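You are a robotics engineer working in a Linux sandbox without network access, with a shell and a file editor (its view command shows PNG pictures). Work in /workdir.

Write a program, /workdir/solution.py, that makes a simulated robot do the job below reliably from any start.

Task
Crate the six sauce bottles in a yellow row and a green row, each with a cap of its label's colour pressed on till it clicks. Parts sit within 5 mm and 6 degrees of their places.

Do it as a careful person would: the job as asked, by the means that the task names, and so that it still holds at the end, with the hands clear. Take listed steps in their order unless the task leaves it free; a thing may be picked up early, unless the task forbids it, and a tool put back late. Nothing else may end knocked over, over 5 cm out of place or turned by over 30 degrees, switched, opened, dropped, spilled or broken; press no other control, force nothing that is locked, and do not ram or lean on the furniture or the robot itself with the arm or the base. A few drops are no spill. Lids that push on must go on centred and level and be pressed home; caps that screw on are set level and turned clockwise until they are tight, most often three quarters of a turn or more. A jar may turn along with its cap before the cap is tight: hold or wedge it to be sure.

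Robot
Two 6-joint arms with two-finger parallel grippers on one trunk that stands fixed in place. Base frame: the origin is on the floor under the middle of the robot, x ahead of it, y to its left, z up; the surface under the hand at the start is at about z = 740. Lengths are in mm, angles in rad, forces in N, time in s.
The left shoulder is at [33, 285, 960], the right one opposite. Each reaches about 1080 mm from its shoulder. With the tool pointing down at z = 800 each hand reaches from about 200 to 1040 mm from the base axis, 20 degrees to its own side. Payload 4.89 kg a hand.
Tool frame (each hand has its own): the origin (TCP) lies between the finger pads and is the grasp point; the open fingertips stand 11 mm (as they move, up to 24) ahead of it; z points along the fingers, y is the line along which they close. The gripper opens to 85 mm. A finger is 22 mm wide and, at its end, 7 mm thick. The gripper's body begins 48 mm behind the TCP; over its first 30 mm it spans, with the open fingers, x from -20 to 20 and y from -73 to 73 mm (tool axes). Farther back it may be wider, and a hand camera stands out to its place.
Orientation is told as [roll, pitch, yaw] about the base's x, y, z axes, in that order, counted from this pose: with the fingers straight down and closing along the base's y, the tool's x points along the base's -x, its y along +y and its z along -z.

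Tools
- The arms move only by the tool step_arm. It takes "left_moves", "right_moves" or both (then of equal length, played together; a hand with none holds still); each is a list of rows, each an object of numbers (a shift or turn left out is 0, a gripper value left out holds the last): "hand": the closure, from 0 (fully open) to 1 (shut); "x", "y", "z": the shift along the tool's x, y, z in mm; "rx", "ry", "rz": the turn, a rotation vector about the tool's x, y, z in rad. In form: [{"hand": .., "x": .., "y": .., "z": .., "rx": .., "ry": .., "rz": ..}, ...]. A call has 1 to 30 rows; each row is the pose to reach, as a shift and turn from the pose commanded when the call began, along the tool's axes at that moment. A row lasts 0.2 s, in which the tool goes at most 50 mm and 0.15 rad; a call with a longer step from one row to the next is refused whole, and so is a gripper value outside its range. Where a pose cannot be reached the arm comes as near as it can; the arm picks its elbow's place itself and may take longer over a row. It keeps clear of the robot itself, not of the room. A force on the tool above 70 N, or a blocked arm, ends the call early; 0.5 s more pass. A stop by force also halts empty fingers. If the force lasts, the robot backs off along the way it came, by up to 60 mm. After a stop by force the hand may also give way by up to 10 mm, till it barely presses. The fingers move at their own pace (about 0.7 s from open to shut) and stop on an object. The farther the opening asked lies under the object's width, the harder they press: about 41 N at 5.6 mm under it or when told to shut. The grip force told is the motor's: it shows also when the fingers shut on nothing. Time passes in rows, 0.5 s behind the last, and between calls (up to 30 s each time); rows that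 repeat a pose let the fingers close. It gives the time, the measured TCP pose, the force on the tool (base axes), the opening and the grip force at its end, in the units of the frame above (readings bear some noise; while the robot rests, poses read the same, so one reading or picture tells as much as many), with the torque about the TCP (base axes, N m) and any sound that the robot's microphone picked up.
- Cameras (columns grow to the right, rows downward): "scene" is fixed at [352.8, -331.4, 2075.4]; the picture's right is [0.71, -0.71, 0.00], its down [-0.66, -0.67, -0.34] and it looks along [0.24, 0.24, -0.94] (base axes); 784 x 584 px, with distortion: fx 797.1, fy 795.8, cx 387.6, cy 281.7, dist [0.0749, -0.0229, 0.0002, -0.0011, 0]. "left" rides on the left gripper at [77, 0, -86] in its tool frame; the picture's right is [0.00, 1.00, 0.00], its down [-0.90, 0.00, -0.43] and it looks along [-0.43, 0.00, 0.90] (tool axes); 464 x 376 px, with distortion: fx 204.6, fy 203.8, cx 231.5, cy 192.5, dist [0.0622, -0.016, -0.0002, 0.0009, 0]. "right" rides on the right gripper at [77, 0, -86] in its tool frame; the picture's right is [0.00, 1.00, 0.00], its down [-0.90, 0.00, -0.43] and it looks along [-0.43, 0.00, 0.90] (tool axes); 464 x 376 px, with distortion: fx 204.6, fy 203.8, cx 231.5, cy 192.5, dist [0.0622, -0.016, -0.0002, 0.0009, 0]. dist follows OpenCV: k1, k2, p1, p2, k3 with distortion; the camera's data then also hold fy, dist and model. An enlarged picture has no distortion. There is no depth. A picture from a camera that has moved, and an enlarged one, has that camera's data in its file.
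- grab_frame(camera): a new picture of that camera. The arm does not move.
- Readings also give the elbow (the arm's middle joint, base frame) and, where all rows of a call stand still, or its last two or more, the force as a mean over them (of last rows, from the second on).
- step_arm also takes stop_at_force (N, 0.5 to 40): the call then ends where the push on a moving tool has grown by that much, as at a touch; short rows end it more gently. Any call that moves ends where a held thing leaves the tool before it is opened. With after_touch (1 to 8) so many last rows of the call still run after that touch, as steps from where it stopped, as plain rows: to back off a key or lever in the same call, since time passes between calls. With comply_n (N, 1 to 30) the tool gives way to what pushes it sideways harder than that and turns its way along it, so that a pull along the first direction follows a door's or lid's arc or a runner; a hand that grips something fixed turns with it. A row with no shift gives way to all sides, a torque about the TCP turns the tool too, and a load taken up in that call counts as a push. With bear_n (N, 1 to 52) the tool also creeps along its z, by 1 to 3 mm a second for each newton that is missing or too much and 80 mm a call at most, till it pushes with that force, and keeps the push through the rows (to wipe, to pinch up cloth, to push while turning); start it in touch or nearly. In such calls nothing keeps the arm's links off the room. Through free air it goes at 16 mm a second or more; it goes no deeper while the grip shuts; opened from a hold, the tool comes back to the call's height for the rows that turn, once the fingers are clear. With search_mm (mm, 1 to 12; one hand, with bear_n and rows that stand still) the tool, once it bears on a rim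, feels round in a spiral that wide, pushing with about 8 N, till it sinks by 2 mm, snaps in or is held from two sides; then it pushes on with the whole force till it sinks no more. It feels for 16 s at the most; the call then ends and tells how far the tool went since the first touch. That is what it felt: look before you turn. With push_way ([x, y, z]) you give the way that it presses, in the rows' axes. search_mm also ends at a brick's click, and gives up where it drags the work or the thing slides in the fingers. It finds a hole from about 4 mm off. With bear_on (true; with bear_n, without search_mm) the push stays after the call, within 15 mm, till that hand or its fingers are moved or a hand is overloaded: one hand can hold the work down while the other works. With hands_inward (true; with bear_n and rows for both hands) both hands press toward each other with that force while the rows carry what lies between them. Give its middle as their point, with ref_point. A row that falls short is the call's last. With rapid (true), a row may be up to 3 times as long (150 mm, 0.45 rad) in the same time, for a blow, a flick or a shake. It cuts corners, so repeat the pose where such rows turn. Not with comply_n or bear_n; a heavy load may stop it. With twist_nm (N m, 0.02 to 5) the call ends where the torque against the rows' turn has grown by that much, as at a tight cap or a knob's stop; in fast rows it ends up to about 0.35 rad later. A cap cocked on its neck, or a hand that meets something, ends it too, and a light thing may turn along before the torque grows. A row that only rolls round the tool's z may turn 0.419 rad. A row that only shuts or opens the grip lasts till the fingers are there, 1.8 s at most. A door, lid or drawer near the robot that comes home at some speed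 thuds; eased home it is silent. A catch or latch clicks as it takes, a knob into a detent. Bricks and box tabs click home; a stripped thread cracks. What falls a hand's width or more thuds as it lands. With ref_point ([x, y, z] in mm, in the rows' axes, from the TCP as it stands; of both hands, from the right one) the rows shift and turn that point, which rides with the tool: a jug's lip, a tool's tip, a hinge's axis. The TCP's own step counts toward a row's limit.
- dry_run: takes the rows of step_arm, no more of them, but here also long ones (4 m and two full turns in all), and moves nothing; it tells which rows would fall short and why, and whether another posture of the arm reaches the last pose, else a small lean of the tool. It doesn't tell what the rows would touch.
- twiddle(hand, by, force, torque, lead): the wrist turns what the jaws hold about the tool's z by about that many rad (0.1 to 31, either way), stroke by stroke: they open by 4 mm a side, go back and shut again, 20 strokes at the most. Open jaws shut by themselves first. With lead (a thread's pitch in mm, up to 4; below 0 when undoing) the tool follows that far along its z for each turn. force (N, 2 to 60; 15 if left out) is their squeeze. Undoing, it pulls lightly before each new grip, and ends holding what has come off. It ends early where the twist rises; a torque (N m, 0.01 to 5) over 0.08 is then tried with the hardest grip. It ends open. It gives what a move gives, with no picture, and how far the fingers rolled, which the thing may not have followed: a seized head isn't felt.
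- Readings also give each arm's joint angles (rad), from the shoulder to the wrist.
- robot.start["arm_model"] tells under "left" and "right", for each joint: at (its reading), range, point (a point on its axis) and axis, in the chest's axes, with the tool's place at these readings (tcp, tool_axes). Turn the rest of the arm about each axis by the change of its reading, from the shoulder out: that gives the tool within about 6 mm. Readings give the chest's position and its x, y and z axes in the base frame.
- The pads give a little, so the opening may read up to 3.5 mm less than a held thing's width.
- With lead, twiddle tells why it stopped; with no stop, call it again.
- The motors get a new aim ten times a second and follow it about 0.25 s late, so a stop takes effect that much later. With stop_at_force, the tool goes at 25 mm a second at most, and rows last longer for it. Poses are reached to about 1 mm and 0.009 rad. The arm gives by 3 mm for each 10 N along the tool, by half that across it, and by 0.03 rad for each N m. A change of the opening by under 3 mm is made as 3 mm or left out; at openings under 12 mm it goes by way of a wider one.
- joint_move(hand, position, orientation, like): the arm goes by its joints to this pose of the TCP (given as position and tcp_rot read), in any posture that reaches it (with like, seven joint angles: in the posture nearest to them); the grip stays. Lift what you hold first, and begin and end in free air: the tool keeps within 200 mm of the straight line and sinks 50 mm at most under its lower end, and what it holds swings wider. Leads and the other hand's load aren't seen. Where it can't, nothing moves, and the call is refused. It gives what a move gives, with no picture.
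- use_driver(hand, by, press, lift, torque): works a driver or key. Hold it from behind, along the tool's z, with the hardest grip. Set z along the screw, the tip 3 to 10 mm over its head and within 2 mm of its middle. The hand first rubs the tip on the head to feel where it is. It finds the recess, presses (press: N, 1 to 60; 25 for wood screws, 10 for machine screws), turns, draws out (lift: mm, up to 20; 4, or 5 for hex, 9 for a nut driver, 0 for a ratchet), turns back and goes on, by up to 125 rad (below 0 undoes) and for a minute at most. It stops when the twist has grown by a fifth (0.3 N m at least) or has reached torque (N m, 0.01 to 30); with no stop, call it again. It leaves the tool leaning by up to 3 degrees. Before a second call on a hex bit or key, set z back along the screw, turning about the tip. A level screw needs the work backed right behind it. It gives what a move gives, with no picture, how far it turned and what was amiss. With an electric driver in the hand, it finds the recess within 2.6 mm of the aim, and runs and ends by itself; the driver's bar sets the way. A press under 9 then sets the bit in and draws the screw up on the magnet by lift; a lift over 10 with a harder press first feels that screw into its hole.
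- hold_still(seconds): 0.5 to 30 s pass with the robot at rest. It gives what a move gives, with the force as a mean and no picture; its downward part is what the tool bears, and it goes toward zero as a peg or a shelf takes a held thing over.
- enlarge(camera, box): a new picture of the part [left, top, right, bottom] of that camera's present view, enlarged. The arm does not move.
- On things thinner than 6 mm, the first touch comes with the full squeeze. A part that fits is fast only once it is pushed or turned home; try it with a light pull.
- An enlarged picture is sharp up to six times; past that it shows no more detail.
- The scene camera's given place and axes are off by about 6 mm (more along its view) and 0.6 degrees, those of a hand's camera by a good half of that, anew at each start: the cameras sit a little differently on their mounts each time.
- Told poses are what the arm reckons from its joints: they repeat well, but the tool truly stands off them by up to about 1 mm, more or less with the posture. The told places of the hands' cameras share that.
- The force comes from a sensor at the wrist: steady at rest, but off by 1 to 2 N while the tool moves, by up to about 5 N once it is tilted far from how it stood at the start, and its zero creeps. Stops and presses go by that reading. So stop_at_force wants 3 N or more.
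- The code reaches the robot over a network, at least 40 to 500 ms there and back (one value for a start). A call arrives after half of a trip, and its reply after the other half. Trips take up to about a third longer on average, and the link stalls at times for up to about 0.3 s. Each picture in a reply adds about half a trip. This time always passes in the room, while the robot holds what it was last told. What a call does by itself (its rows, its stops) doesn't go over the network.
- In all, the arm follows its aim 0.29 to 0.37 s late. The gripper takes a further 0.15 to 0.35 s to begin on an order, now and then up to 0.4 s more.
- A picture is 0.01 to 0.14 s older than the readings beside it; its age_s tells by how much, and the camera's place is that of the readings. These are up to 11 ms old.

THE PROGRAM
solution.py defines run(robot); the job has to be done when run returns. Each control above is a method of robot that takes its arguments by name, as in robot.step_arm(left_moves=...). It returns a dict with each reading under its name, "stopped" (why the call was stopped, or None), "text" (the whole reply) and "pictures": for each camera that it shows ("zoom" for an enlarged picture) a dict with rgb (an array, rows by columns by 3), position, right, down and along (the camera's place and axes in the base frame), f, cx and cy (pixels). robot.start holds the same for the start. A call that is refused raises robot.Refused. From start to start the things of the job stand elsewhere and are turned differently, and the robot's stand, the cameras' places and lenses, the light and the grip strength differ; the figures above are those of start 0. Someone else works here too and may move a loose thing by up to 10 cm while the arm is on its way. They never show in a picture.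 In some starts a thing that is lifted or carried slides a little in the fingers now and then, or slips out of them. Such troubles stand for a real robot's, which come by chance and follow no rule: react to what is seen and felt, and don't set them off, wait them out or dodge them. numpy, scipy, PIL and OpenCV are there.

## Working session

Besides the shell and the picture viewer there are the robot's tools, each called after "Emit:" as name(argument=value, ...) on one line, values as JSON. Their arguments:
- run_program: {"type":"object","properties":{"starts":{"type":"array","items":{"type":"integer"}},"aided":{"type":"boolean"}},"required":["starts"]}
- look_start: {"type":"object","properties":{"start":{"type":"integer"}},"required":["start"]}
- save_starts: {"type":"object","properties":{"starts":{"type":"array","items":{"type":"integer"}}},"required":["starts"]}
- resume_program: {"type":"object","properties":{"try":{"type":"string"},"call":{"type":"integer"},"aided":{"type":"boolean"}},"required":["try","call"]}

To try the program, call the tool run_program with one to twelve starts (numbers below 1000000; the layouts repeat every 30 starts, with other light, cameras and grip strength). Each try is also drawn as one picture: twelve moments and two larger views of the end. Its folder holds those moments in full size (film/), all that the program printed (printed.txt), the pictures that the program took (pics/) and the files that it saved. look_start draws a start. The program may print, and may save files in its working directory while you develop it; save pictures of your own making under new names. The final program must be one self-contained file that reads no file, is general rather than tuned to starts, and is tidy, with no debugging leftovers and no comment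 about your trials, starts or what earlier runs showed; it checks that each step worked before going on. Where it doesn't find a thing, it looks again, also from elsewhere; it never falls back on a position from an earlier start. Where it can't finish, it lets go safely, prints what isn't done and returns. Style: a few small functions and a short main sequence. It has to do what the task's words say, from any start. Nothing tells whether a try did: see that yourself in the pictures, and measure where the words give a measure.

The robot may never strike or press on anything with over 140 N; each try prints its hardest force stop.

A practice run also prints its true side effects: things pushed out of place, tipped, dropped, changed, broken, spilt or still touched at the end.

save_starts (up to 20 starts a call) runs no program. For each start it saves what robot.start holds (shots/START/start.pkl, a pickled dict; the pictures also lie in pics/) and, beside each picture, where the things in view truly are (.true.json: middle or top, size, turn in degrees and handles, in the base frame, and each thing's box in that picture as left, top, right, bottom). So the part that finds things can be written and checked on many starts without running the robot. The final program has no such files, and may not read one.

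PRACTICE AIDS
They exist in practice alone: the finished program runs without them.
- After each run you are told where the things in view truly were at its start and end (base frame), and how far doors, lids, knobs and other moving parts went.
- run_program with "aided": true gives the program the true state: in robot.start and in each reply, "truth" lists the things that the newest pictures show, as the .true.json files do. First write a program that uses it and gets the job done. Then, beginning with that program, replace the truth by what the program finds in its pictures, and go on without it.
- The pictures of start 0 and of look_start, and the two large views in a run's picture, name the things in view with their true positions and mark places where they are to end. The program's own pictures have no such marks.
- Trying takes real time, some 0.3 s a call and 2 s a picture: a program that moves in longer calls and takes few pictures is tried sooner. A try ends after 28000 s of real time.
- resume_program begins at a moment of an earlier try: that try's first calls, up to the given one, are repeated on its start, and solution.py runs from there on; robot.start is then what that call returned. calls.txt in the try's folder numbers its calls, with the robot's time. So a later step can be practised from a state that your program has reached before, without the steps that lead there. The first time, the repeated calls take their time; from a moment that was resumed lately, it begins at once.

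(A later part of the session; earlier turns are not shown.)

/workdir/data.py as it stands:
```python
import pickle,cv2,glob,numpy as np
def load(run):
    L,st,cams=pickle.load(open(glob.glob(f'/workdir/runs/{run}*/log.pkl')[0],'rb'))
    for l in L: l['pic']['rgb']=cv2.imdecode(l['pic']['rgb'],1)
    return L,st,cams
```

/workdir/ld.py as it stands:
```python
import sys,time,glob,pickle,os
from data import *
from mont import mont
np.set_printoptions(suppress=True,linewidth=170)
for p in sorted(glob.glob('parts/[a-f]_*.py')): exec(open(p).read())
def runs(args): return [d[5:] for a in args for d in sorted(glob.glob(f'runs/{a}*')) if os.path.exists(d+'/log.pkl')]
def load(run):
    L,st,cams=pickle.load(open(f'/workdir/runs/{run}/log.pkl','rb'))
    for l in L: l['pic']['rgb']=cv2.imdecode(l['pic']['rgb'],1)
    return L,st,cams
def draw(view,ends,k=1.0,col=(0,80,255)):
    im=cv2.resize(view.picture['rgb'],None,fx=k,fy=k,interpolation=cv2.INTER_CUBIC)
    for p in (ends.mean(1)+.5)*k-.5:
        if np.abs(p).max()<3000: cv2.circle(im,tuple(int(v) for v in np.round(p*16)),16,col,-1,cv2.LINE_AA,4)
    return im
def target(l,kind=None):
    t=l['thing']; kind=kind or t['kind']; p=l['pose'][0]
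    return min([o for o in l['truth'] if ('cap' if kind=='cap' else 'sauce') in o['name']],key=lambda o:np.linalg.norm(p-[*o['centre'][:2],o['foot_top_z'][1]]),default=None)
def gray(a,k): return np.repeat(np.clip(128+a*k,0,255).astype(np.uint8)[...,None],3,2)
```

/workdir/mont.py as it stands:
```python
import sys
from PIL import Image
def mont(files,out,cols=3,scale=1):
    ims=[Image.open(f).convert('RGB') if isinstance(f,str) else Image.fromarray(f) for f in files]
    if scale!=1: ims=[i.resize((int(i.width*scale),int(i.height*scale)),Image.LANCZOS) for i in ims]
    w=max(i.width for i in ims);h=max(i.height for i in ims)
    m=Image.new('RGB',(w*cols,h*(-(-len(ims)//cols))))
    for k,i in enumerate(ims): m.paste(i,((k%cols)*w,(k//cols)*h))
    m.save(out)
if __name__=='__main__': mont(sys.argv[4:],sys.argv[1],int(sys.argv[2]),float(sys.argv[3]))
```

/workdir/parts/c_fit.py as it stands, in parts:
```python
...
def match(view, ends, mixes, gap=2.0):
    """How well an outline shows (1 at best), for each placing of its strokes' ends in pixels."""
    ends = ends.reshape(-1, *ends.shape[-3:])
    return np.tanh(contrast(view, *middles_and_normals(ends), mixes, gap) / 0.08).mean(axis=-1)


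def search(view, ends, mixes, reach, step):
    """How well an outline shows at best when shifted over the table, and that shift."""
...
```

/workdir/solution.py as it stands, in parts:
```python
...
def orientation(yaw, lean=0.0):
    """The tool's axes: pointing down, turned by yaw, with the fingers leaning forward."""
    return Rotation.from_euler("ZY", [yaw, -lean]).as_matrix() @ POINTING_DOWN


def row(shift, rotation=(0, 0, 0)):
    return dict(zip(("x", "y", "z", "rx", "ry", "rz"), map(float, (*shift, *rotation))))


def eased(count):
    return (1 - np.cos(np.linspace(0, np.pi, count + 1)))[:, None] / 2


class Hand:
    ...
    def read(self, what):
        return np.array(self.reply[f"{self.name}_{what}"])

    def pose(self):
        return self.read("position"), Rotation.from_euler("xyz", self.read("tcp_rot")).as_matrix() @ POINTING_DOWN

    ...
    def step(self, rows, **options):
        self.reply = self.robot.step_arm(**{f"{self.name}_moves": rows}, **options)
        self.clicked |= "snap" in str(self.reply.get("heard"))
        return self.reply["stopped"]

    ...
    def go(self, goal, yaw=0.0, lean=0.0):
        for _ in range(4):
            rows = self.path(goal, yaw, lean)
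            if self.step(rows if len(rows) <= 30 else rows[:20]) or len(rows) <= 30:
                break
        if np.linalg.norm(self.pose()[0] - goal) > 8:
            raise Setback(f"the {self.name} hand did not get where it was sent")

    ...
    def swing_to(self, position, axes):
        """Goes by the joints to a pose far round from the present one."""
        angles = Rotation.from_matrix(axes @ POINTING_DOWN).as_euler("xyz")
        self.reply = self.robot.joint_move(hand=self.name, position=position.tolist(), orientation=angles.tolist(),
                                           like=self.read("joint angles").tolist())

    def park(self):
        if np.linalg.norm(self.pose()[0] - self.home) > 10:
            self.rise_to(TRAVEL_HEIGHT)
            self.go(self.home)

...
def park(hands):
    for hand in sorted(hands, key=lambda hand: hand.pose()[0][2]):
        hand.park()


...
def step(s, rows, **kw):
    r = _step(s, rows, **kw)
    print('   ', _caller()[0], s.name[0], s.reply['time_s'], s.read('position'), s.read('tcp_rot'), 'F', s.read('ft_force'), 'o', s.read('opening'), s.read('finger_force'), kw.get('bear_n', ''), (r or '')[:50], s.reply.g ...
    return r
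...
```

Emit:
run_program(starts=[0,1,2,3,4,29], aided=true)

```text
start 0: the program ran to its end; ended at 3047 s after 1888 calls; force stops 0; side effects: none; picture: runs/013_start0/film.png
truly, at the start (base frame, mm): bottle crate middle [752.0, -21.0, 781.0], turned -14.0 degrees; yellow label sauce bottle middle [760.0, 387.0, 830.0], turned 141.0 degrees; yellow label sauce bottle middle [759.0, -189.0, 830.0], turned -141.0 degrees; yellow label sauce bottle middle [711.0, 187.0, 830.0], turned -3.0 degrees; green label sauce bottle middle [565.0, -335.0, 830.0], turned 119.0 degrees; green label sauce bottle middle [838.0, 198.0, 830.0], turned 84.0 degrees; green label sauce bottle middle [742.0, -315.0, 830.0], turned 179.0 degrees; yellow bottle cap middle [505.0, 109.0, 748.0], turned -52.0 degrees; yellow bottle cap middle [548.0, -180.0, 748.0], turned 2.0 degrees; yellow bottle cap middle [648.0, -206.0, 748.0], turned -5.0 degrees; green bottle cap middle [489.0, 30.0, 748.0], turned -40.0 degrees; green bottle cap middle [577.0, -117.0, 748.0], turned -159.0 degrees; green bottle cap middle [833.0, -293.0, 748.0], turned -153.0 degrees
truly, at the end (base frame, mm): bottle crate middle [753.0, -20.0, 781.0], turned -14.0 degrees; yellow label sauce bottle middle [746.0, -51.0, 838.0], turned 79.0 degrees; yellow label sauce bottle middle [809.0, -68.0, 838.0], turned -120.0 degrees; yellow label sauce bottle middle [681.0, -34.0, 838.0], turned -35.0 degrees; green label sauce bottle middle [825.0, -5.0, 838.0], turned 138.0 degrees; green label sauce bottle middle [763.0, 13.0, 838.0], turned 69.0 degrees; green label sauce bottle middle [698.0, 29.0, 838.0], turned -171.0 degrees; yellow bottle cap middle [746.0, -51.0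, 923.0], turned -74.0 degrees; yellow bottle cap middle [606.0, -46.0, 748.0], turned -124.0 degrees; yellow bottle cap middle [809.0, -68.0, 923.0], turned -1.0 degrees; green bottle cap middle [489.0, 30.0, 748.0], turned -40.0 degrees; green bottle cap middle [577.0, -117.0, 748.0], turned -159.0 degrees; green bottle cap middle [844.0, -302.0, 748.0], turned 174.0 degrees

start 1: the program ran to its end; ended at 2228 s after 1402 calls; force stops 0; side effects: none; picture: runs/013_start1/film.png
truly, at the start (base frame, mm): bottle crate middle [657.0, -94.0, 781.0], turned -90.0 degrees; yellow label sauce bottle middle [736.0, 117.0, 830.0], turned 139.0 degrees; yellow label sauce bottle middle [540.0, -299.0, 830.0], turned -160.0 degrees; yellow label sauce bottle middle [865.0, 235.0, 830.0], turned -58.0 degrees; green label sauce bottle middle [507.0, -198.0, 830.0], turned -45.0 degrees; green label sauce bottle middle [635.0, 101.0, 830.0], turned 86.0 degrees; green label sauce bottle middle [658.0, -323.0, 830.0], turned 19.0 degrees; yellow bottle cap middle [661.0, 240.0, 748.0], turned -95.0 degrees; yellow bottle cap middle [535.0, -14.0, 748.0], turned 97.0 degrees; yellow bottle cap middle [772.0, -293.0, 748.0], turned 157.0 degrees; green bottle cap middle [445.0, -338.0, 748.0], turned 134.0 degrees; green bottle cap middle [798.0, -138.0, 748.0], turned -22.0 degrees; green bottle cap middle [445.0, -53.0, 748.0], turned -146.0 degrees
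truly, at the end (base frame, mm): bottle crate middle [657.0, -94.0, 781.0], turned -90.0 degrees; yellow label sauce bottle middle [622.0, -92.0, 838.0], turned 121.0 degrees; yellow label sauce bottle middle [623.0, -29.0, 838.0], turned -136.0 degrees; yellow label sauce bottle middle [623.0, -159.0, 838.0], turned -91.0 degrees; green label sauce bottle middle [691.0, -94.0, 838.0], turned -15.0 degrees; green label sauce bottle middle [690.0, -160.0, 838.0], turned 98.0 degrees; green label sauce bottle middle [688.0, -29.0, 838.0], turned 42.0 degrees; yellow bottle cap middle [623.0, -29.0, 923.0], turned -116.0 degrees; yellow bottle cap middle [532.0, -17.0, 758.0], turned 26.0 degrees; yellow bottle cap middle [669.0, -224.0, 748.0], turned 138.0 degrees; green bottle cap middle [572.0, -187.0, 759.0], turned 63.0 degrees; green bottle cap middle [691.0, -94.0, 923.0], turned 21.0 degrees; green bottle cap middle [688.0, -29.0, 923.0], turned -144.0 degrees

start 2: the program ran to its end; ended at 2219 s after 1526 calls; force stops 0; side effects: none; picture: runs/013_start2/film.png
truly, at the start (base frame, mm): bottle crate middle [601.0, 120.0, 781.0], turned -79.0 degrees; yellow label sauce bottle middle [777.0, 372.0, 830.0], turned -31.0 degrees; yellow label sauce bottle middle [759.0, -222.0, 830.0], turned 70.0 degrees; yellow label sauce bottle middle [517.0, 483.0, 830.0], turned -55.0 degrees; green label sauce bottle middle [580.0, -99.0, 830.0], turned -121.0 degrees; green label sauce bottle middle [366.0, 270.0, 830.0], turned -46.0 degrees; green label sauce bottle middle [704.0, -131.0, 830.0], turned -93.0 degrees; yellow bottle cap middle [377.0, 66.0, 748.0], turned -168.0 degrees; yellow bottle cap middle [733.0, 75.0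, 748.0], turned -124.0 degrees; yellow bottle cap middle [635.0, 304.0, 748.0], turned 173.0 degrees; green bottle cap middle [474.0, 15.0, 748.0], turned -89.0 degrees; green bottle cap middle [557.0, -188.0, 748.0], turned 29.0 degrees; green bottle cap middle [419.0, -37.0, 748.0], turned -96.0 degrees
truly, at the end (base frame, mm): bottle crate middle [601.0, 120.0, 781.0], turned -79.0 degrees; yellow label sauce bottle middle [569.0, 115.0, 838.0], turned -58.0 degrees; yellow label sauce bottle middle [554.0, 179.0, 838.0], turned 104.0 degrees; yellow label sauce bottle middle [581.0, 51.0, 838.0], turned -82.0 degrees; green label sauce bottle middle [620.0, 192.0, 838.0], turned -129.0 degrees; green label sauce bottle middle [646.0, 63.0, 838.0], turned -52.0 degrees; green label sauce bottle middle [632.0, 126.0, 838.0], turned -43.0 degrees; yellow bottle cap middle [581.0, 51.0, 923.0], turned -156.0 degrees; yellow bottle cap middle [727.0, 184.0, 748.0], turned 163.0 degrees; yellow bottle cap middle [569.0, 115.0, 923.0], turned 138.0 degrees; green bottle cap middle [474.0, 15.0, 748.0], turned -89.0 degrees; green bottle cap middle [646.0, 63.0, 923.0], turned 141.0 degrees; green bottle cap middle [446.0, 59.0, 748.0], turned 4.0 degrees

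start 3: the program ran to its end; ended at 5037 s after 4332 calls; force stops 0; side effects: none; picture: runs/013_start3/film.png
truly, at the start (base frame, mm): bottle crate middle [637.0, 44.0, 781.0], turned -92.0 degrees; yellow label sauce bottle middle [395.0, 238.0, 830.0], turned -1.0 degrees; yellow label sauce bottle middle [632.0, -320.0, 830.0], turned 21.0 degrees; yellow label sauce bottle middle [740.0, 257.0, 830.0], turned 72.0 degrees; green label sauce bottle middle [353.0, -1.0, 830.0], turned 87.0 degrees; green label sauce bottle middle [692.0, 368.0, 830.0], turned 116.0 degrees; green label sauce bottle middle [761.0, 91.0, 830.0], turned -169.0 degrees; yellow bottle cap middle [554.0, -148.0, 748.0], turned 163.0 degrees; yellow bottle cap middle [753.0, -194.0, 748.0], turned -29.0 degrees; yellow bottle cap middle [775.0, -129.0, 748.0], turned -7.0 degrees; green bottle cap middle [639.0, 250.0, 748.0], turned 99.0 degrees; green bottle cap middle [473.0, 96.0, 748.0], turned -75.0 degrees; green bottle cap middle [492.0, -253.0, 748.0], turned 10.0 degrees; leaflet middle [909.0, 50.0, 873.0], turned -90.0 degrees
truly, at the end (base frame, mm): bottle crate middle [637.0, 44.0, 781.0], turned -92.0 degrees; yellow label sauce bottle middle [601.0, -20.0, 838.0], turned -30.0 degrees; yellow label sauce bottle middle [603.0, 44.0, 838.0], turned 51.0 degrees; yellow label sauce bottle middle [605.0, 113.0, 854.0], turned 56.0 degrees; green label sauce bottle middle [667.0, -23.0, 838.0], turned 80.0 degrees; green label sauce bottle middle [671.0, 109.0, 838.0], turned 93.0 degrees; green label sauce bottle middle [669.0, 43.0, 838.0], turned 154.0 degrees; yellow bottle cap middle [753.0, -194.0, 748.0], turned -29.0 degrees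; yellow bottle cap middle [775.0, -129.0, 748.0], turned -7.0 degrees; green bottle cap middle [669.0, 43.0, 923.0], turned 64.0 degrees; green bottle cap middle [473.0, 96.0, 748.0], turned -75.0 degrees

start 4: the program ran to its end; ended at 3790 s after 2238 calls; force stops 0; side effects: none; picture: runs/013_start4/film.png
truly, at the start (base frame, mm): bottle crate middle [611.0, 44.0, 781.0], turned 97.0 degrees; yellow label sauce bottle middle [696.0, 292.0, 830.0], turned 136.0 degrees; yellow label sauce bottle middle [570.0, -255.0, 830.0], turned -7.0 degrees; yellow label sauce bottle middle [838.0, 394.0, 830.0], turned 108.0 degrees; green label sauce bottle middle [372.0, -160.0, 830.0], turned -132.0 degrees; green label sauce bottle middle [509.0, 413.0, 830.0], turned 161.0 degrees; green label sauce bottle middle [386.0, 30.0, 830.0], turned 158.0 degrees; yellow bottle cap middle [597.0, 224.0, 748.0], turned -18.0 degrees; yellow bottle cap middle [459.0, -133.0, 748.0], turned 64.0 degrees; yellow bottle cap middle [731.0, 93.0, 748.0], turned 0.0 degrees; green bottle cap middle [398.0, 222.0, 748.0], turned 94.0 degrees; green bottle cap middle [474.0, 204.0, 748.0], turned -165.0 degrees; green bottle cap middle [744.0, -303.0, 748.0], turned -142.0 degrees; leaflet middle [907.0, 27.0, 873.0], turned -94.0 degrees
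truly, at the end (base frame, mm): bottle crate middle [611.0, 44.0, 781.0], turned 97.0 degrees; yellow label sauce bottle middle [578.0, 42.0, 838.0], turned 112.0 degrees; yellow label sauce bottle middle [569.0, 104.0, 838.0], turned 21.0 degrees; yellow label sauce bottle middle [585.0, -25.0, 838.0], turned 85.0 degrees; green label sauce bottle middle [645.0, 47.0, 838.0], turned -103.0 degrees; green label sauce bottle middle [651.0, -17.0, 838.0], turned 125.0 degrees; green label sauce bottle middle [636.0, 114.0, 838.0], turned 165.0 degrees; yellow bottle cap middle [683.0, 391.0, 748.0], turned -54.0 degrees; yellow bottle cap middle [585.0, -25.0, 923.0], turned 80.0 degrees; yellow bottle cap middle [731.0, 93.0, 748.0], turned 0.0 degrees; green bottle cap middle [398.0, 222.0, 748.0], turned 94.0 degrees; green bottle cap middle [474.0, 204.0, 748.0], turned -165.0 degrees; green bottle cap middle [692.0, -474.0, 758.0], turned 77.0 degrees

start 29: the program ran to its end; ended at 2649 s after 1881 calls; force stops 1, the hardest at 70 N; side effects: none; picture: runs/013_start29/film.png
truly, at the start (base frame, mm): bottle crate middle [629.0, -81.0, 781.0], turned -91.0 degrees; yellow label sauce bottle middle [560.0, 153.0, 830.0], turned -33.0 degrees; yellow label sauce bottle middle [586.0, -380.0, 830.0], turned -33.0 degrees; yellow label sauce bottle middle [755.0, -29.0, 830.0], turned -80.0 degrees; green label sauce bottle middle [708.0, -477.0, 830.0], turned -74.0 degrees; green label sauce bottle middle [734.0, 291.0, 830.0], turned 34.0 degrees; green label sauce bottle middle [634.0, -279.0, 830.0], turned 89.0 degrees; yellow bottle cap middle [663.0, 205.0, 748.0], turned -155.0 degrees; yellow bottle cap middle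 [416.0, -74.0, 748.0], turned -163.0 degrees; yellow bottle cap middle [428.0, 38.0, 748.0], turned -149.0 degrees; green bottle cap middle [513.0, -159.0, 748.0], turned 136.0 degrees; green bottle cap middle [470.0, 129.0, 748.0], turned 178.0 degrees; green bottle cap middle [470.0, -238.0, 748.0], turned 68.0 degrees
truly, at the end (base frame, mm): bottle crate middle [629.0, -81.0, 781.0], turned -91.0 degrees; yellow label sauce bottle middle [595.0, -79.0, 838.0], turned -49.0 degrees; yellow label sauce bottle middle [598.0, -14.0, 838.0], turned -1.0 degrees; yellow label sauce bottle middle [594.0, -148.0, 838.0], turned -67.0 degrees; green label sauce bottle middle [663.0, -16.0, 838.0], turned -35.0 degrees; green label sauce bottle middle [662.0, -80.0, 838.0], turned -10.0 degrees; green label sauce bottle middle [659.0, -148.0, 838.0], turned 130.0 degrees; yellow bottle cap middle [598.0, -14.0, 923.0], turned -174.0 degrees; yellow bottle cap middle [414.0, -74.0, 748.0], turned -162.0 degrees; yellow bottle cap middle [461.0, -63.0, 748.0], turned -168.0 degrees; green bottle cap middle [546.0, -62.0, 759.0], turned 109.0 degrees; green bottle cap middle [663.0, -16.0, 923.0], turned 143.0 degrees; green bottle cap middle [377.0, -51.0, 748.0], turned -41.0 degrees
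```

```bash
cd /workdir && for d in runs/013_*; do echo == $d; grep -h "^DROP\|^Setback\|^Not\|Error" $d/printed.txt | cut -c1-200 | uniq -c | head -16; done
```

```text
== runs/013_start0
      1 DROP at row 3 of 13
      1 Setback with a green cap: test drop.
     14 Setback with a green cap: it found no way there; nothing moved.
      1 DROP at row 3 of 9
      1 Setback with a yellow cap: test drop.
      5 Setback with a yellow cap: it found no way there; nothing moved.
     15 Setback with a green cap: it found no way there; nothing moved.
      5 Setback with a yellow cap: it found no way there; nothing moved.
      3 Not done: a cell of the green row has no cap.
      1 Not done: a cell of the yellow row has no cap.
== runs/013_start1
      1 DROP at row 3 of 14
      1 Setback with a green cap: test drop.
      1 DROP at row 0 of 5
      1 Setback with a green cap: test drop.
      5 Setback with a green cap: it has moved.
      1 Setback with a yellow bottle: it is not in the fingers.
      1 DROP at row 5 of 12
      1 Setback with a yellow cap: test drop.
      1 DROP at row 0 of 4
      1 Setback with a yellow cap: test drop.
      9 Setback with a yellow cap: it is not where it was.
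      5 Setback with a green cap: it has moved.
     10 Setback with a yellow cap: it is not where it was.
      1 Not done: a cell of the green row has no cap.
      2 Not done: a cell of the yellow row has no cap.
== runs/013_start2
      1 DROP at row 1 of 11
      1 Setback with a green cap: test drop.
      1 DROP at row 4 of 10
      1 Setback with a green cap: test drop.
      9 Setback with a green cap: it found no way there; nothing moved.
      1 DROP at row 1 of 9
      1 Setback with a yellow cap: test drop.
      1 DROP at row 7 of 25
      1 Setback with a yellow cap: test drop.
      4 Setback with a yellow cap: it found no way there; nothing moved.
     10 Setback with a green cap: it found no way there; nothing moved.
      5 Setback with a yellow cap: it found no way there; nothing moved.
      2 Not done: a cell of the green row has no cap.
      1 Not done: a cell of the yellow row has no cap.
== runs/013_start29
      1 DROP at row 2 of 11
      1 Setback with a green cap: test drop.
      1 DROP at row 3 of 9
      1 Setback with a green cap: test drop.
      9 Setback with a green cap: it found no way there; nothing moved.
      1 DROP at row 0 of 8
      1 Setback with a yellow cap: test drop.
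      9 Setback with a yellow cap: it found no way there; nothing moved.
     10 Setback with a green cap: it found no way there; nothing moved.
     10 Setback with a yellow cap: it found no way there; nothing moved.
      2 Not done: a cell of the green row has no cap.
      2 Not done: a cell of the yellow row has no cap.
== runs/013_start3
      1 Setback with a green bottle: it is not in the fingers.
      1 DROP at row 10 of 16
      1 Setback with a green cap: test drop.
     14 Setback with a green cap: it is not where it was.
      1 Setback with a yellow cap: it does not go over the mouth.
      1 DROP at row 7 of 12
      1 Setback with a yellow cap: test drop.
     13 Setback with a yellow cap: it is not where it was.
     10 Setback with a green cap: it is not where it was.
     15 Setback with a yellow cap: it is not where it was.
      2 Not done: a cell of the green row has no cap.
      3 Not done: a cell of the yellow row has no cap.
== runs/013_start4
      1 DROP at row 2 of 13
      1 Setback with a green cap: test drop.
     14 Setback with a green cap: it found no way there; nothing moved.
      1 Setback with a yellow bottle: it is not in the fingers.
      1 DROP at row 0 of 8
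      1 Setback with a yellow cap: test drop.
      9 Setback with a yellow cap: it found no way there; nothing moved.
     14 Setback with a green cap: it found no way there; nothing moved.
      1 Setback with a green cap: it is not where it was.
     10 Setback with a yellow cap: it found no way there; nothing moved.
      3 Not done: a cell of the green row has no cap.
      2 Not done: a cell of the yellow row has no cap.
```

```bash
cd /workdir && grep -h -m2 -B8 -A10 "swing" runs/013_start0/printed.txt | cut -c1-220 | head -50; grep -c swing runs/013_*/printed.txt; grep -h HOLLOW runs/013_*/printed.txt | awk '{k=$4; for(i=1;i<=NF;i++) if($i=="tilt") t=$(i+1); print t, k}' | sort -n | awk '{if(!($1 in lo)||$2<lo[$1])lo[$1]=$2; if($2>hi[$1])hi[$1]=$2; n[$1]++} END{for(t in n) print t,n[t],lo[t],hi[t]}'
```

```text
    pick r 229.1 [ 835.6 -304.6  810.7] [ 0.    -0.07   0.148] F [-0.1  0.   0.9] o 49.9 0.0   
   locate #58 0.90 [ 837.5 -304.8  740. ] true [836.0, -304.0, 748.0] [740.0, 757.0] tilt 180 err [ 1.5 -0.8]
    pick r 232.1 [ 836.4 -305.2  765.8] [ 0.    -0.07   0.148] F [ 0.7 -0.3 -0.1] o 49.9 0.0   
    pick r 234.4 [ 836.4 -305.1  766.1] [ 0.002 -0.07   0.148] F [ 0.7  0.3 -0.4] o 34.3 40.4   
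    park r 237.1 [ 836.8 -304.6  999.8] [ 0.002 -0.07   0.148] F [ 0.1 -0.3 -0.4] o 34.3 40.0   
    park r 242.0 [ 400.2 -400.2 1150.5] [-0.002 -0.003  0.005] F [ 0.2 -0.3  0.4] o 34.3 40.3   
    turn_over l 243.7 [ 399.8  449.2 1199.7] [0.002 0.    0.004] F [ 0.1  0.9 -0.7] o 50.4 0.0   
    park l 244.9 [ 399.3  400.4 1150.3] [-0.002 -0.002 -0.005] F [-0.6  0.7  0.8] o 50.4 0.1   
    swing r 246.0 [ 400.2 -400.2 1150.5] [-0.002 -0.003  0.005] [-0.346 -0.429  0.     1.883  1.459  1.573 -0.351] o 34.3 None
Setback with a green cap: it found no way there; nothing moved.
    carry r 247.3 [ 400.1 -400.1 1180.3] [ 0.004  0.002 -0.003] F [-0.2 -0.3 -0.1] o 34.3 40.6   
    carry r 252.2 [ 836.8 -304.  1000. ] [-0.005 -0.068  0.148] F [ 0.  -0.2  0.5] o 34.3 39.8   
    free_hand r 254.6 [ 836.7 -304.5  794.4] [-0.005 -0.07   0.148] F [0.3 0.1 0.5] o 34.3 39.5   
    free_hand r 257.0 [ 836.8 -304.6  766.3] [-0.005 -0.068  0.148] F [ 0.5 -0.4  1.3] o 34.3 40.2  stopped in row 4 (right hand): the force on the to 
    free_hand r 258.4 [ 836.7 -304.6  766.3] [-0.005 -0.068  0.148] F [ 0.1 -0.4  0. ] o 50.4 0.0   
    free_hand r 261.1 [ 835.7 -305.4  999.9] [-0.005 -0.07   0.149] F [ 0.1 -0.3 -0.7] o 50.4 0.1   
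    park r 266.0 [ 400.5 -400.7 1149.4] [-0.002 -0.001  0.004] F [ 1.2  0.1 -0.4] o 50.4 0.1   
   find_crate 0.58 [753.   -21.    -0.26] [([752.0, -21.0, 781.0], -14.0)]
   fit_crate 0.25 [752.95 -21.14  -0.24] [([752.0, -21.0, 781.0], -14.0)]
--
    pick r 295.1 [ 836.7 -304.5  810.8] [ 0.    -0.068  0.15 ] F [ 0.1 -0.1  0.2] o 50.4 0.1   
   locate #76 0.94 [ 837.6 -303.8  740. ] true [836.0, -304.0, 748.0] [740.0, 757.0] tilt 180 err [1.6 0.2]
    pick r 298.1 [ 836.3 -303.7  766.8] [ 0.    -0.068  0.15 ] F [ 0.1 -0.4  0.1] o 50.4 0.0   
    pick r 300.2 [ 836.7 -304.   766.8] [ 0.    -0.068  0.15 ] F [ 0.2 -0.1  0.1] o 34.3 40.4   
    park r 302.9 [ 836.5 -304.  1000.1] [ 0.    -0.068  0.15 ] F [ 0.4 -0.3  0.2] o 34.3 40.5   
    park r 307.8 [ 399.7 -399.2 1148.9] [-0.005 -0.001  0.005] F [ 0.3 -0.6 -0.4] o 34.3 40.6   
    turn_over l 309.4 [ 398.9  448.8 1199.9] [ 0.002 -0.004 -0.002] F [ 0.3 -0.3  0. ] o 50.4 0.0   
    park l 310.7 [ 400.  400. 1150.] [-0.002  0.005  0.007] F [-0.3  1.7  0.9] o 50.4 0.0   
    swing r 311.8 [ 400.7 -400.1 1149.9] [-0.005 -0.001  0.005] [-0.342 -0.428  0.     1.885  1.461  1.574 -0.347] o 34.3 None
Setback with a green cap: it found no way there; nothing moved.
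    carry r 313.0 [ 400.  -399.8 1179.8] [ 0.002  0.004 -0.005] F [ 0.4 -0.3  0.1] o 34.3 40.4   
    carry r 317.9 [ 836.8 -302.4 1001.9] [-0.004 -0.072  0.15 ] F [ 0.5 -0.5 -0.1] o 34.3 40.5   
    free_hand r 320.4 [ 837.  -303.5  794.7] [-0.004 -0.072  0.15 ] F [0.5 0.  0.3] o 34.3 40.0   
    free_hand r 322.7 [ 837.2 -303.2  766.9] [-0.004 -0.072  0.15 ] F [0.6 0.  1.2] o 34.3 40.2  stopped in row 4 (right hand): the force on the to 
    free_hand r 324.2 [ 837.1 -303.2  766.8] [-0.004 -0.072  0.15 ] F [ 0.4 -0.2  0.3] o 50.4 0.1   
    free_hand r 326.9 [ 836.7 -303.7  999.8] [-0.004 -0.072  0.15 ] F [ 1.  -0.6 -0.3] o 50.4 0.1   
    park r 331.7 [ 400.2 -401.9 1148.9] [-0.002  0.     0.005] F [ 0.7 -0.1 -0.3] o 50.4 0.0   
   find_crate 0.50 [753.   -21.    -0.21] [([752.0, -21.0, 781.0], -14.0)]
   fit_crate 0.11 [752.59 -20.17  -0.24] [([752.0, -21.0, 781.0], -14.0)]
runs/013_start0/printed.txt:39
runs/013_start1/printed.txt:0
runs/013_start2/printed.txt:28
runs/013_start29/printed.txt:38
runs/013_start3/printed.txt:0
runs/013_start4/printed.txt:47
0 30 -0.12 0.25
120 10 0.10 0.34
180 152 0.80 0.97
```

```bash
cd /workdir && cat > ev_land.py <<'EOF'
exec(open('ld.py').read())
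for run in runs(sys.argv[1:]):
    L,st,c=load(run); seen={}
    for i,l in enumerate(L):
        for t in l['truth']:
            if 'cap' in t['name'] and (t['tilt']>3 or 752<t['centre'][2]<915 or t['centre'][2]<745):
                k=(t['name'][0],round(t['centre'][0]/15),round(t['centre'][1]/15),t['tilt']//20)
                if k not in seen and 'survey' in l['tag']: seen[k]=1; print(run,i,t['name'][0],t['centre'],t['tilt'],t['foot_top_z'])
    print('  crate',[(t['centre'],t['yaw']) for t in L[0]['truth']+L[1]['truth']+L[3]['truth'] if 'crate' in t['name']][:1])
EOF
python ev_land.py 013
cat > parts/y_probe.py <<'EOF'


def run(robot):
    np.set_printoptions(suppress=True, linewidth=200)
    hands = [Hand(robot, "left"), Hand(robot, "right")]
    park(hands)
    def show(h, what): print(what, h.name, h.reply['time_s'], h.read('position'), h.read('tcp_rot'), h.read('joint angles'), h.reply['stopped'])
    for giver in hands:
        for deg, pos in [(135, (480, 0, 1270)), (135, (480, 0, 1350)), (120, (480, 0, 1300)), (110, (480, 0, 1250)), (70, (480, 100 * giver.side, 1200))]:
            offered = Rotation.from_euler("x", -giver.side * np.radians(deg)).as_matrix()
            try:
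                giver.swing_to(np.array(pos, float), offered @ orientation(0)); show(giver, (deg, pos))
                giver.swing_to(giver.home, orientation(0)); show(giver, 'back')
            except robot.Refused as e: print(deg, pos, giver.name, e)
        for yaw, lean, pos in [(-1.0, 1.57, (600, 0, 1200)), (-1.3, 2.0, (550, 0, 1300)), (-1.3, 2.36, (550, 0, 1350))]:
            try:
                giver.swing_to(np.array(pos, float), orientation(yaw * giver.side, lean)); show(giver, (yaw, lean, pos))
                giver.swing_to(giver.home, orientation(0)); show(giver, 'back')
            except robot.Refused as e: print(yaw, lean, pos, giver.name, e)
        # rows, rolling inward
        giver.go(np.array([480, 250 * giver.side, 1250.]))
        p, A = giver.pose()
        rows = [row((t * (np.array([480, 0, 1300]) - p)) @ A, (t * -giver.side * np.radians(135) * np.array([1, 0, 0])) @ A) for t in eased(28)[1:]]
        print(robot.dry_run(**{giver.name + '_moves': rows})['text'])
        giver.step(rows); show(giver, 'rows')
        p, A = giver.pose()
        rows = [row((t * (np.array([480, 250 * giver.side, 1250.]) - p)) @ A, t * Rotation.from_matrix(A.T @ orientation(0)).as_rotvec()) for t in eased(28)[1:]]
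        giver.step(rows); show(giver, 'rows back')
        giver.park()
EOF
cat parts/[a-f]_*.py parts/y_probe.py > solution.py
```

```text
013_start0 41 g [836.0, -304.0, 748.0] 180 [740.0, 757.0]
013_start0 331 y [618.0, -43.0, 748.0] 180 [740.0, 757.0]
013_start0 354 y [602.0, -46.0, 748.0] 180 [740.0, 757.0]
  crate [([752.0, -21.0, 781.0], -14.0)]
013_start1 41 g [572.0, -187.0, 759.0] 120 [733.0, 785.0]
013_start1 249 y [532.0, -17.0, 758.0] 90 [735.0, 780.0]
  crate [([657.0, -94.0, 781.0], -90.0)]
013_start2 64 g [460.0, 69.0, 748.0] 180 [740.0, 757.0]
013_start2 136 g [457.0, 69.0, 748.0] 180 [740.0, 757.0]
013_start2 208 g [455.0, 67.0, 748.0] 180 [740.0, 757.0]
013_start2 287 y [731.0, 183.0, 748.0] 180 [740.0, 757.0]
013_start2 645 y [727.0, 184.0, 748.0] 180 [740.0, 757.0]
  crate [([601.0, 120.0, 781.0], -79.0)]
013_start29 41 g [373.0, -55.0, 748.0] 180 [740.0, 757.0]
013_start29 64 g [546.0, -62.0, 759.0] 111 [734.0, 784.0]
013_start29 190 g [375.0, -52.0, 748.0] 180 [740.0, 757.0]
013_start29 264 y [457.0, -56.0, 748.0] 180 [740.0, 757.0]
013_start29 372 y [458.0, -59.0, 748.0] 180 [740.0, 757.0]
  crate [([629.0, -81.0, 781.0], -91.0)]
013_start3 59 g [605.0, 115.0, 756.0] 180 [748.0, 765.0]
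013_start3 881 y [184.0, 104.0, 748.0] 180 [740.0, 757.0]
  crate [([637.0, 44.0, 781.0], -92.0)]
013_start4 41 g [710.0, -502.0, 748.0] 180 [740.0, 757.0]
013_start4 349 y [623.0, 245.0, 748.0] 180 [740.0, 757.0]
013_start4 457 y [626.0, 248.0, 748.0] 180 [740.0, 757.0]
013_start4 581 g [704.0, -484.0, 748.0] 180 [740.0, 757.0]
013_start4 779 g [692.0, -474.0, 758.0] 90 [733.0, 783.0]
013_start4 851 y [684.0, 387.0, 748.0] 180 [740.0, 757.0]
  crate [([611.0, 44.0, 781.0], 97.0)]
```

Emit:
run_program(starts=[0], aided=true)

```text
start 0: the program ran to its end; ended at 51 s after 30 calls; force stops 0; side effects: none; picture: runs/014_start0/film.png
truly, at the start (base frame, mm): bottle crate middle [752.0, -21.0, 781.0], turned -14.0 degrees; yellow label sauce bottle middle [760.0, 387.0, 830.0], turned 141.0 degrees; yellow label sauce bottle middle [759.0, -189.0, 830.0], turned -141.0 degrees; yellow label sauce bottle middle [711.0, 187.0, 830.0], turned -3.0 degrees; green label sauce bottle middle [565.0, -335.0, 830.0], turned 119.0 degrees; green label sauce bottle middle [838.0, 198.0, 830.0], turned 84.0 degrees; green label sauce bottle middle [742.0, -315.0, 830.0], turned 179.0 degrees; yellow bottle cap middle [505.0, 109.0, 748.0], turned -52.0 degrees; yellow bottle cap middle [548.0, -180.0, 748.0], turned 2.0 degrees; yellow bottle cap middle [648.0, -206.0, 748.0], turned -5.0 degrees; green bottle cap middle [489.0, 30.0, 748.0], turned -40.0 degrees; green bottle cap middle [577.0, -117.0, 748.0], turned -159.0 degrees; green bottle cap middle [833.0, -293.0, 748.0], turned -153.0 degrees
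truly, at the end (base frame, mm): bottle crate middle [752.0, -21.0, 781.0], turned -14.0 degrees; yellow label sauce bottle middle [760.0, 387.0, 830.0], turned 141.0 degrees; yellow label sauce bottle middle [759.0, -189.0, 830.0], turned -141.0 degrees; yellow label sauce bottle middle [711.0, 187.0, 830.0], turned -3.0 degrees; green label sauce bottle middle [565.0, -335.0, 830.0], turned 119.0 degrees; green label sauce bottle middle [838.0, 198.0, 830.0], turned 84.0 degrees; green label sauce bottle middle [742.0, -315.0, 830.0], turned 179.0 degrees; yellow bottle cap middle [505.0, 109.0, 748.0], turned -52.0 degrees; yellow bottle cap middle [548.0, -180.0, 748.0], turned 2.0 degrees; yellow bottle cap middle [648.0, -206.0, 748.0], turned -5.0 degrees; green bottle cap middle [489.0, 30.0, 748.0], turned -40.0 degrees; green bottle cap middle [577.0, -117.0, 748.0], turned -159.0 degrees; green bottle cap middle [833.0, -293.0, 748.0], turned -153.0 degrees
135 (480, 0, 1270) left it found no way there; nothing moved
135 (480, 0, 1350) left it found no way there; nothing moved
120 (480, 0, 1300) left it found no way there; nothing moved
110 (480, 0, 1250) left it found no way there; nothing moved
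(70, (480, 100, 1200)) left 9.3 [ 479.8   99.8 1200.2] [-1.22  -0.003 -0.002] [-0.098 -0.175  0.     1.92   1.482  0.365 -0.286] None
back left 11.7 [ 399.9  399.6 1150.4] [ 0.    -0.002  0.   ] [-0.346 -0.429  0.     1.883  1.456  1.571 -0.344] None
-1.0 1.57 (600, 0, 1200) left it found no way there; nothing moved
-1.3 2.0 (550, 0, 1300) left it found no way there; nothing moved
-1.3 2.36 (550, 0, 1350) left it found no way there; nothing moved
left hand would fall short: row 18, 20, 21, 22, 23, 24, 25, 26, 27, 28 (row 18: the arm can't take that pose from this posture; short by 11.0 mm and 0.105 rad; another posture of the arm reaches the last pose)
rows left 19.7 [ 480.6   81.2 1283.3] [-1.59   0.002  0.   ] [-0.091  0.089  0.     1.497 -0.187  0.091 -1.773] None
rows back left 26.1 [ 480.3  249.6 1250. ] [-0.003 -0.005 -0.004] [ 0.084 -0.105  0.     1.395  1.295  1.569  0.08 ] None
135 (480, 0, 1270) right it found no way there; nothing moved
135 (480, 0, 1350) right it found no way there; nothing moved
120 (480, 0, 1300) right it found no way there; nothing moved
110 (480, 0, 1250) right it found no way there; nothing moved
(70, (480, -100, 1200)) right 31.9 [ 480.1 -100.3 1199.8] [1.218 0.    0.   ] [-0.099 -0.175  0.     1.922  1.482  0.365 -0.284] None
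back right 34.3 [ 399.6 -400.2 1149.9] [0.003 0.    0.   ] [-0.347 -0.428  0.     1.883  1.454  1.567 -0.349] None
-1.0 1.57 (600, 0, 1200) right it found no way there; nothing moved
-1.3 2.0 (550, 0, 1300) right it found no way there; nothing moved
-1.3 2.36 (550, 0, 1350) right it found no way there; nothing moved
right hand would fall short: row 18, 20, 21, 22, 23, 24, 25, 26, 27, 28 (row 18: the arm can't take that pose from this posture; short by 11.0 mm and 0.105 rad; another posture of the arm reaches the last pose)
rows right 42.2 [ 480.1  -81.1 1283.2] [1.585 0.    0.   ] [-0.089  0.079  0.     1.506 -0.143  0.089 -1.726] None
rows back right 48.7 [ 480.3 -250.4 1249.8] [ 0.005 -0.002  0.004] [ 0.08  -0.105  0.     1.395  1.292  1.566  0.079] None
```

```bash
cd /workdir && awk '{ if (match($0,/F \[[^]]*\]/)) print NR": "$0 }' runs/013_start29/printed.txt | grep -i "stopped" | grep -v "lower_\|press_cap" | cut -c1-200 | awk '!s[$2 $NF]++' | head; grep -n "70 N\|force" runs/013_start29/calls.txt | grep -v stop_at | head -5; head -c 600 runs/013_start29/calls.txt; for s in 1 3 4; do grep -B5 -A2 "bottle: it is not in" runs/013_start$s/printed.txt | cut -c1-190; done
```

```text
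162:     free_hand l 307.6 [374.  -54.9 766.4] [ 0.002  0.    -0.468] F [ 0.3 -0.3  0.4] o 34.3 30.4  stopped in row 4 (left hand): the force on the too 
513:     free_hand r 1013.0 [457.9 -56.3 766.2] [0.   0.   0.48] F [0.3 0.5 1.2] o 35.1 30.6  stopped in row 4 (right hand): the force on the to 
1 2.9 s step_arm
2 3.0 s enlarge
3 3.2 s enlarge
4 3.3 s enlarge
5 3.5 s enlarge
6 5.9 s step_arm
7 6.0 s enlarge
8 6.1 s enlarge
9 6.3 s enlarge
10 6.5 s enlarge
11 9.2 s step_arm
12 9.3 s enlarge
13 9.5 s enlarge
14 9.6 s enlarge
15 9.8 s enlarge
16 12.2 s step_arm
17 12.3 s enlarge
18 12.4 s enlarge
19 12.6 s enlarge
20 12.8 s enlarge
21 15.5 s step_arm
22 20.8 s step_arm
23 20.9 s enlarge
24 24.4 s step_arm
25 24.6 s enlarge
26 25.9 s step_arm
27 26.0 s enlarge
28 29.5 s step_arm
29 29.6 s enlarge
30 35.2 s step_arm
31 39.1 s step_arm
32 39.2 s enlarge
33 42.8 s step_arm
34 42.9 s enlarge
    pick l 726.5 [865.2 235.1 966.7] [-0.001 -0.141 -0.229] F [-0.5  0.7  1.6] o 49.9 0.1   
   locate #202 0.86 [866.3 235.  740. ] true [865.0, 235.0, 830.0] [740.0, 920.0] tilt 0 err [ 1.3 -0. ]
    pick l 730.2 [865.1 235.7 922.2] [-0.001 -0.141 -0.229] F [-0.6  0.3  1.5] o 49.9 0.1   
    pick l 732.1 [865.  235.6 922.2] [ 0.001 -0.141 -0.229] F [-0.8 -0.4  1.5] o 26.5 31.0   
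    carry l 733.6 [864.9 235.3 952.5] [-0.001 -0.141 -0.229] F [-0.5  0.3  0.6] o 0.0 17.0  stopped in row 2 (left hand): the held thing left  
Setback with a yellow bottle: it is not in the fingers.
    free_hand l 735.5 [864.9 235.3 952.5] [-0.001 -0.141 -0.229] F [-0.6  0.   0.7] o 49.7 0.1   
    free_hand l 737.0 [864.7 235.5 999.8] [-0.001 -0.141 -0.229] F [-0.9  0.4  1. ] o 49.7 0.1   
    pick l 68.4 [693.9 366.3 966.8] [-0.002  0.005 -0.087] F [-0.3  0.   0.8] o 50.4 0.1   
   locate #25 0.79 [693.3 366.  740. ] true [692.0, 368.0, 830.0] [740.0, 920.0] tilt 0 err [ 1.3 -2. ]
    pick l 71.5 [693.3 365.9 922. ] [-0.002  0.004 -0.087] F [-0.3 -0.1  0.7] o 50.4 0.0   
    pick l 72.9 [693.3 366.  922. ] [-0.003  0.004 -0.087] F [-0.3  0.1  0.9] o 26.6 33.0   
    carry l 74.3 [693.1 365.9 952.5] [-0.002  0.004 -0.087] F [-0.2 -0.3  0. ] o 0.0 26.5  stopped in row 2 (left hand): the held thing left  
Setback with a green bottle: it is not in the fingers.
    free_hand l 76.0 [693.2 366.  952.4] [-0.002  0.004 -0.087] F [-0.2 -0.2  0. ] o 50.4 0.0   
    free_hand l 77.2 [ 692.8  366.  1000.3] [-0.002  0.004 -0.087] F [ 0.1 -0.6  0.4] o 50.4 0.1   
    pick l 1252.7 [838.8 393.5 967.7] [-0.002  0.    -0.039] F [ 0.4 -0.6 -0.3] o 50.5 0.0   
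   locate #310 0.83 [838.8 394.3 740. ] true [838.0, 394.0, 830.0] [740.0, 920.0] tilt 0 err [0.8 0.3]
    pick l 1256.2 [838.3 394.6 921.2] [-0.002  0.    -0.039] F [ 0.6 -0.4 -0.7] o 50.5 0.1   
    pick l 1258.7 [838.3 394.5 921.4] [ 0.     0.    -0.039] F [ 0.5 -1.  -0.8] o 26.7 31.9   
    carry l 1260.3 [838.9 394.4 951.9] [-0.002 -0.002 -0.039] F [ 0.2 -0.2 -1.4] o 0.0 25.7  stopped in row 2 (left hand): the held thing left  
Setback with a yellow bottle: it is not in the fingers.
    free_hand l 1262.2 [838.9 394.3 951.7] [-0.002  0.    -0.039] F [ 0.3 -0.6 -1.3] o 50.5 0.0   
    free_hand l 1263.6 [838.6 394.1 999.4] [-0.002  0.    -0.039] F [ 0.7  0.4 -0.5] o 50.5 0.1   
```

```bash
cd /workdir && python - <<'EOF'
import re,numpy as np
T=open('runs/013_start29/printed.txt').read().split('\n')
for i,l in enumerate(T):
    m=re.search(r'stopped.*',l)
    if m and not re.match(r'\s+(lower_|press_cap|free_hand)',l): print(i,l[:200])
    m=re.search(r'F \[([^]]*)\]',l)
    if m and np.linalg.norm(np.array(m[1].split(),float))>12 and 'press' not in l: print('F',i,l[:200])
from collections import Counter
print(Counter((l.split()[0],re.sub(r'\d+','N',re.search(r'stopped.{0,45}',l)[0])) for l in T if 'stopped' in l))
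EOF
ls runs/013_start29 | head; grep -n "lower_bottle.*stopped\|lower_cap.*stopped\|press_cap.*stopped" runs/013_start29/printed.txt | cut -c1-170
```

```text
Counter({('free_hand', 'stopped in row N (right hand): the force on the to '): 22, ('free_hand', 'stopped in row N (left hand): the force on the too '): 16, ('lower_bottle', 'stopped in row N (right hand): the force on the to '): 4, ('lower_bottle', 'stopped in row N (left hand): the force on the too '): 2, ('lower_cap', 'stopped in row N (left hand): the force on the to '): 2, ('press_cap', 'stopped in row N (left hand): the force on the too '): 2})
calls.txt
film
film.png
log.pkl
pics
printed.txt
solution.py
31:    lower_bottle r 81.7 [662.9 -17.2 929.5] [ 0.    -0.002  0.587] F [ 0.4  0.6 -2.2] o 26.7 30.8  stopped in row 4 (right hand): the force on the to 
52:    lower_bottle l 120.0 [663.  -80.3 930.1] [ 0.002 -0.007 -0.951] F [ 0.7 -1.1 -2.9] o 26.5 30.6  stopped in row 4 (left hand): the force on the too 
73:    lower_bottle r 157.4 [ 658.7 -150.9  930. ] [ 0.003 -0.005  0.946] F [ 0.   1.  -2.7] o 26.7 30.6  stopped in row 4 (right hand): the force on the to 
113:    lower_cap l 221.2 [662.7 -15.9 942.2] [-0.002  0.    -0.887] F [0.2 0.3 0.7] o 35.1 31.0  stopped in row 11 (left hand): the force on the to 
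119:    press_cap l 228.8 [663.6 -16.6 956.9] [-0.002  0.    -0.887] F [ 0.3 -0.6  0.8] o 0.0 21.1  stopped in row 9 (left hand): the force on the too 
402:    lower_bottle r 828.9 [598.6 -14.5 929.8] [0.    0.    0.648] F [ 0.3  0.3 -1.8] o 26.7 30.9  stopped in row 4 (right hand): the force on the to 
423:    lower_bottle l 864.3 [596.  -79.7 930.9] [ 0.003 -0.002 -0.756] F [ 0.1 -0.8 -3.6] o 26.5 30.7  stopped in row 4 (left hand): the force on the too 
444:    lower_bottle r 901.1 [ 592.6 -149.   930. ] [ 0.    -0.141  0.736] F [ 0.   0.6 -2.1] o 26.7 30.7  stopped in row 4 (right hand): the force on the to 
465:    lower_cap l 930.5 [598.3 -13.5 942.1] [ 0.    -0.004 -0.679] F [-0.4 -0.8  0. ] o 34.8 30.5  stopped in row 11 (left hand): the force on the to 
471:    press_cap l 938.2 [599.  -13.3 956.9] [ 0.    -0.004 -0.679] F [-0.6 -1.2 -0.2] o 0.0 21.1  stopped in row 8 (left hand): the force on the too 
```

```bash
cd /workdir && grep -n "free_hand.*stopped" runs/013_start29/printed.txt | cut -c1-150 | awk '{print $1,$4,$5,$6,$7,$8, $(NF-12),$(NF-11),$(NF-10),$(NF-9),$(NF-8),$(NF-7),$(NF-6)}' | head -40; grep -n -B12 -A2 "free_hand.*stopped in row [1235-9]" runs/013_start29/printed.txt | cut -c1-170 | head -50
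```

```text
162: 307.6 [374. -54.9 766.4] [ 34.3 30.4 stopped in row 4 (left
189: 366.4 [375.3 -54.8 766.4] [-0.004 34.3 31.0 stopped in row 4 (left
216: 422.6 [375.5 -56. 766.8] [ 35.6 30.2 stopped in row 4 (left
243: 480.0 [375.7 -54.8 766.3] [ 34.3 30.5 stopped in row 4 (left
270: 538.0 [374.7 -54. 765.7] [-0.004 34.3 30.5 stopped in row 4 (left
297: 595.9 [375.2 -53.6 766. ] 34.3 30.9 stopped in row 4 (left
324: 655.6 [375.9 -52.3 765.5] [ 35.6 30.5 stopped in row 4 (left
351: 712.7 [377.1 -52.8 766.1] [-0.004 35.6 30.0 stopped in row 4 (left
378: 772.2 [374.9 -52. 766.1] [ 35.6 30.5 stopped in row 4 (left
513: 1013.0 [457.9 -56.3 766.2] [0. 35.1 30.6 stopped in row 4 (right
540: 1070.5 [456.6 -55.8 766.2] [ o 35.1 30.4 stopped in row 4
567: 1127.2 [456.8 -56.4 765.8] [0.002 35.1 30.1 stopped in row 4 (right
594: 1183.8 [457.7 -56.7 766.2] [-0.003 o 34.8 31.1 stopped in row 4
621: 1240.4 [457.2 -57.3 766. ] o 34.8 30.4 stopped in row 4
648: 1296.9 [457.6 -59.4 765.7] [ o 34.8 31.7 stopped in row 4
675: 1353.3 [458.7 -60.6 765.8] [ o 34.8 30.7 stopped in row 4
702: 1409.7 [458.2 -61.1 766. ] o 34.8 30.2 stopped in row 4
729: 1466.4 [458.7 -60.5 766.5] [ o 34.8 30.8 stopped in row 4
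762: 1543.8 [376.6 -52.7 766.7] [-0.002 o 34.3 30.8 stopped in row 4
789: 1600.4 [376.6 -53.1 766. ] o 34.3 31.1 stopped in row 4
816: 1656.4 [375.7 -53. 765.9] [ o 34.3 30.5 stopped in row 4
843: 1711.9 [378.2 -52.6 766.1] [ 35.6 30.6 stopped in row 4 (left
870: 1769.0 [377.6 -52.9 766.4] [ 35.6 30.7 stopped in row 4 (left
897: 1826.2 [377.9 -52.3 765.9] [ 34.3 30.3 stopped in row 4 (left
924: 1883.5 [378.5 -52.1 766.6] [ 34.3 30.4 stopped in row 4 (left
951: 1942.4 [377.6 -52.6 766.2] [ 35.6 30.7 stopped in row 4 (left
978: 1998.5 [377.6 -52.2 766. ] 35.6 31.0 stopped in row 4 (left
1005: 2055.7 [378.1 -51.5 765.9] [ o 35.6 30.2 stopped in row 4
1032: 2113.0 [458.1 -61.6 766.4] [ o 34.8 31.1 stopped in row 4
1059: 2169.4 [458.7 -62.3 765.9] [ o 34.3 30.9 stopped in row 4
1086: 2225.8 [460.6 -61.7 766. ] 35.6 30.9 stopped in row 4 (right
1113: 2282.5 [460.6 -61. 765.9] [-0.007 o 34.3 30.2 stopped in row 4
1140: 2339.2 [461.4 -61.2 766. ] o 34.3 30.6 stopped in row 4
1167: 2395.5 [461.2 -62.6 766.4] [0.007 34.3 30.2 stopped in row 4 (right
1194: 2452.1 [461.7 -61.9 765.8] [-0.001 o 34.3 30.8 stopped in row 4
1221: 2508.6 [461.6 -62.3 766.2] [-0.002 o 34.3 30.9 stopped in row 4
1248: 2565.3 [461.6 -63.1 766.7] [0.002 34.3 30.2 stopped in row 4 (right
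1275: 2621.8 [462.1 -63.2 766. ] 34.3 30.3 stopped in row 4 (right
```

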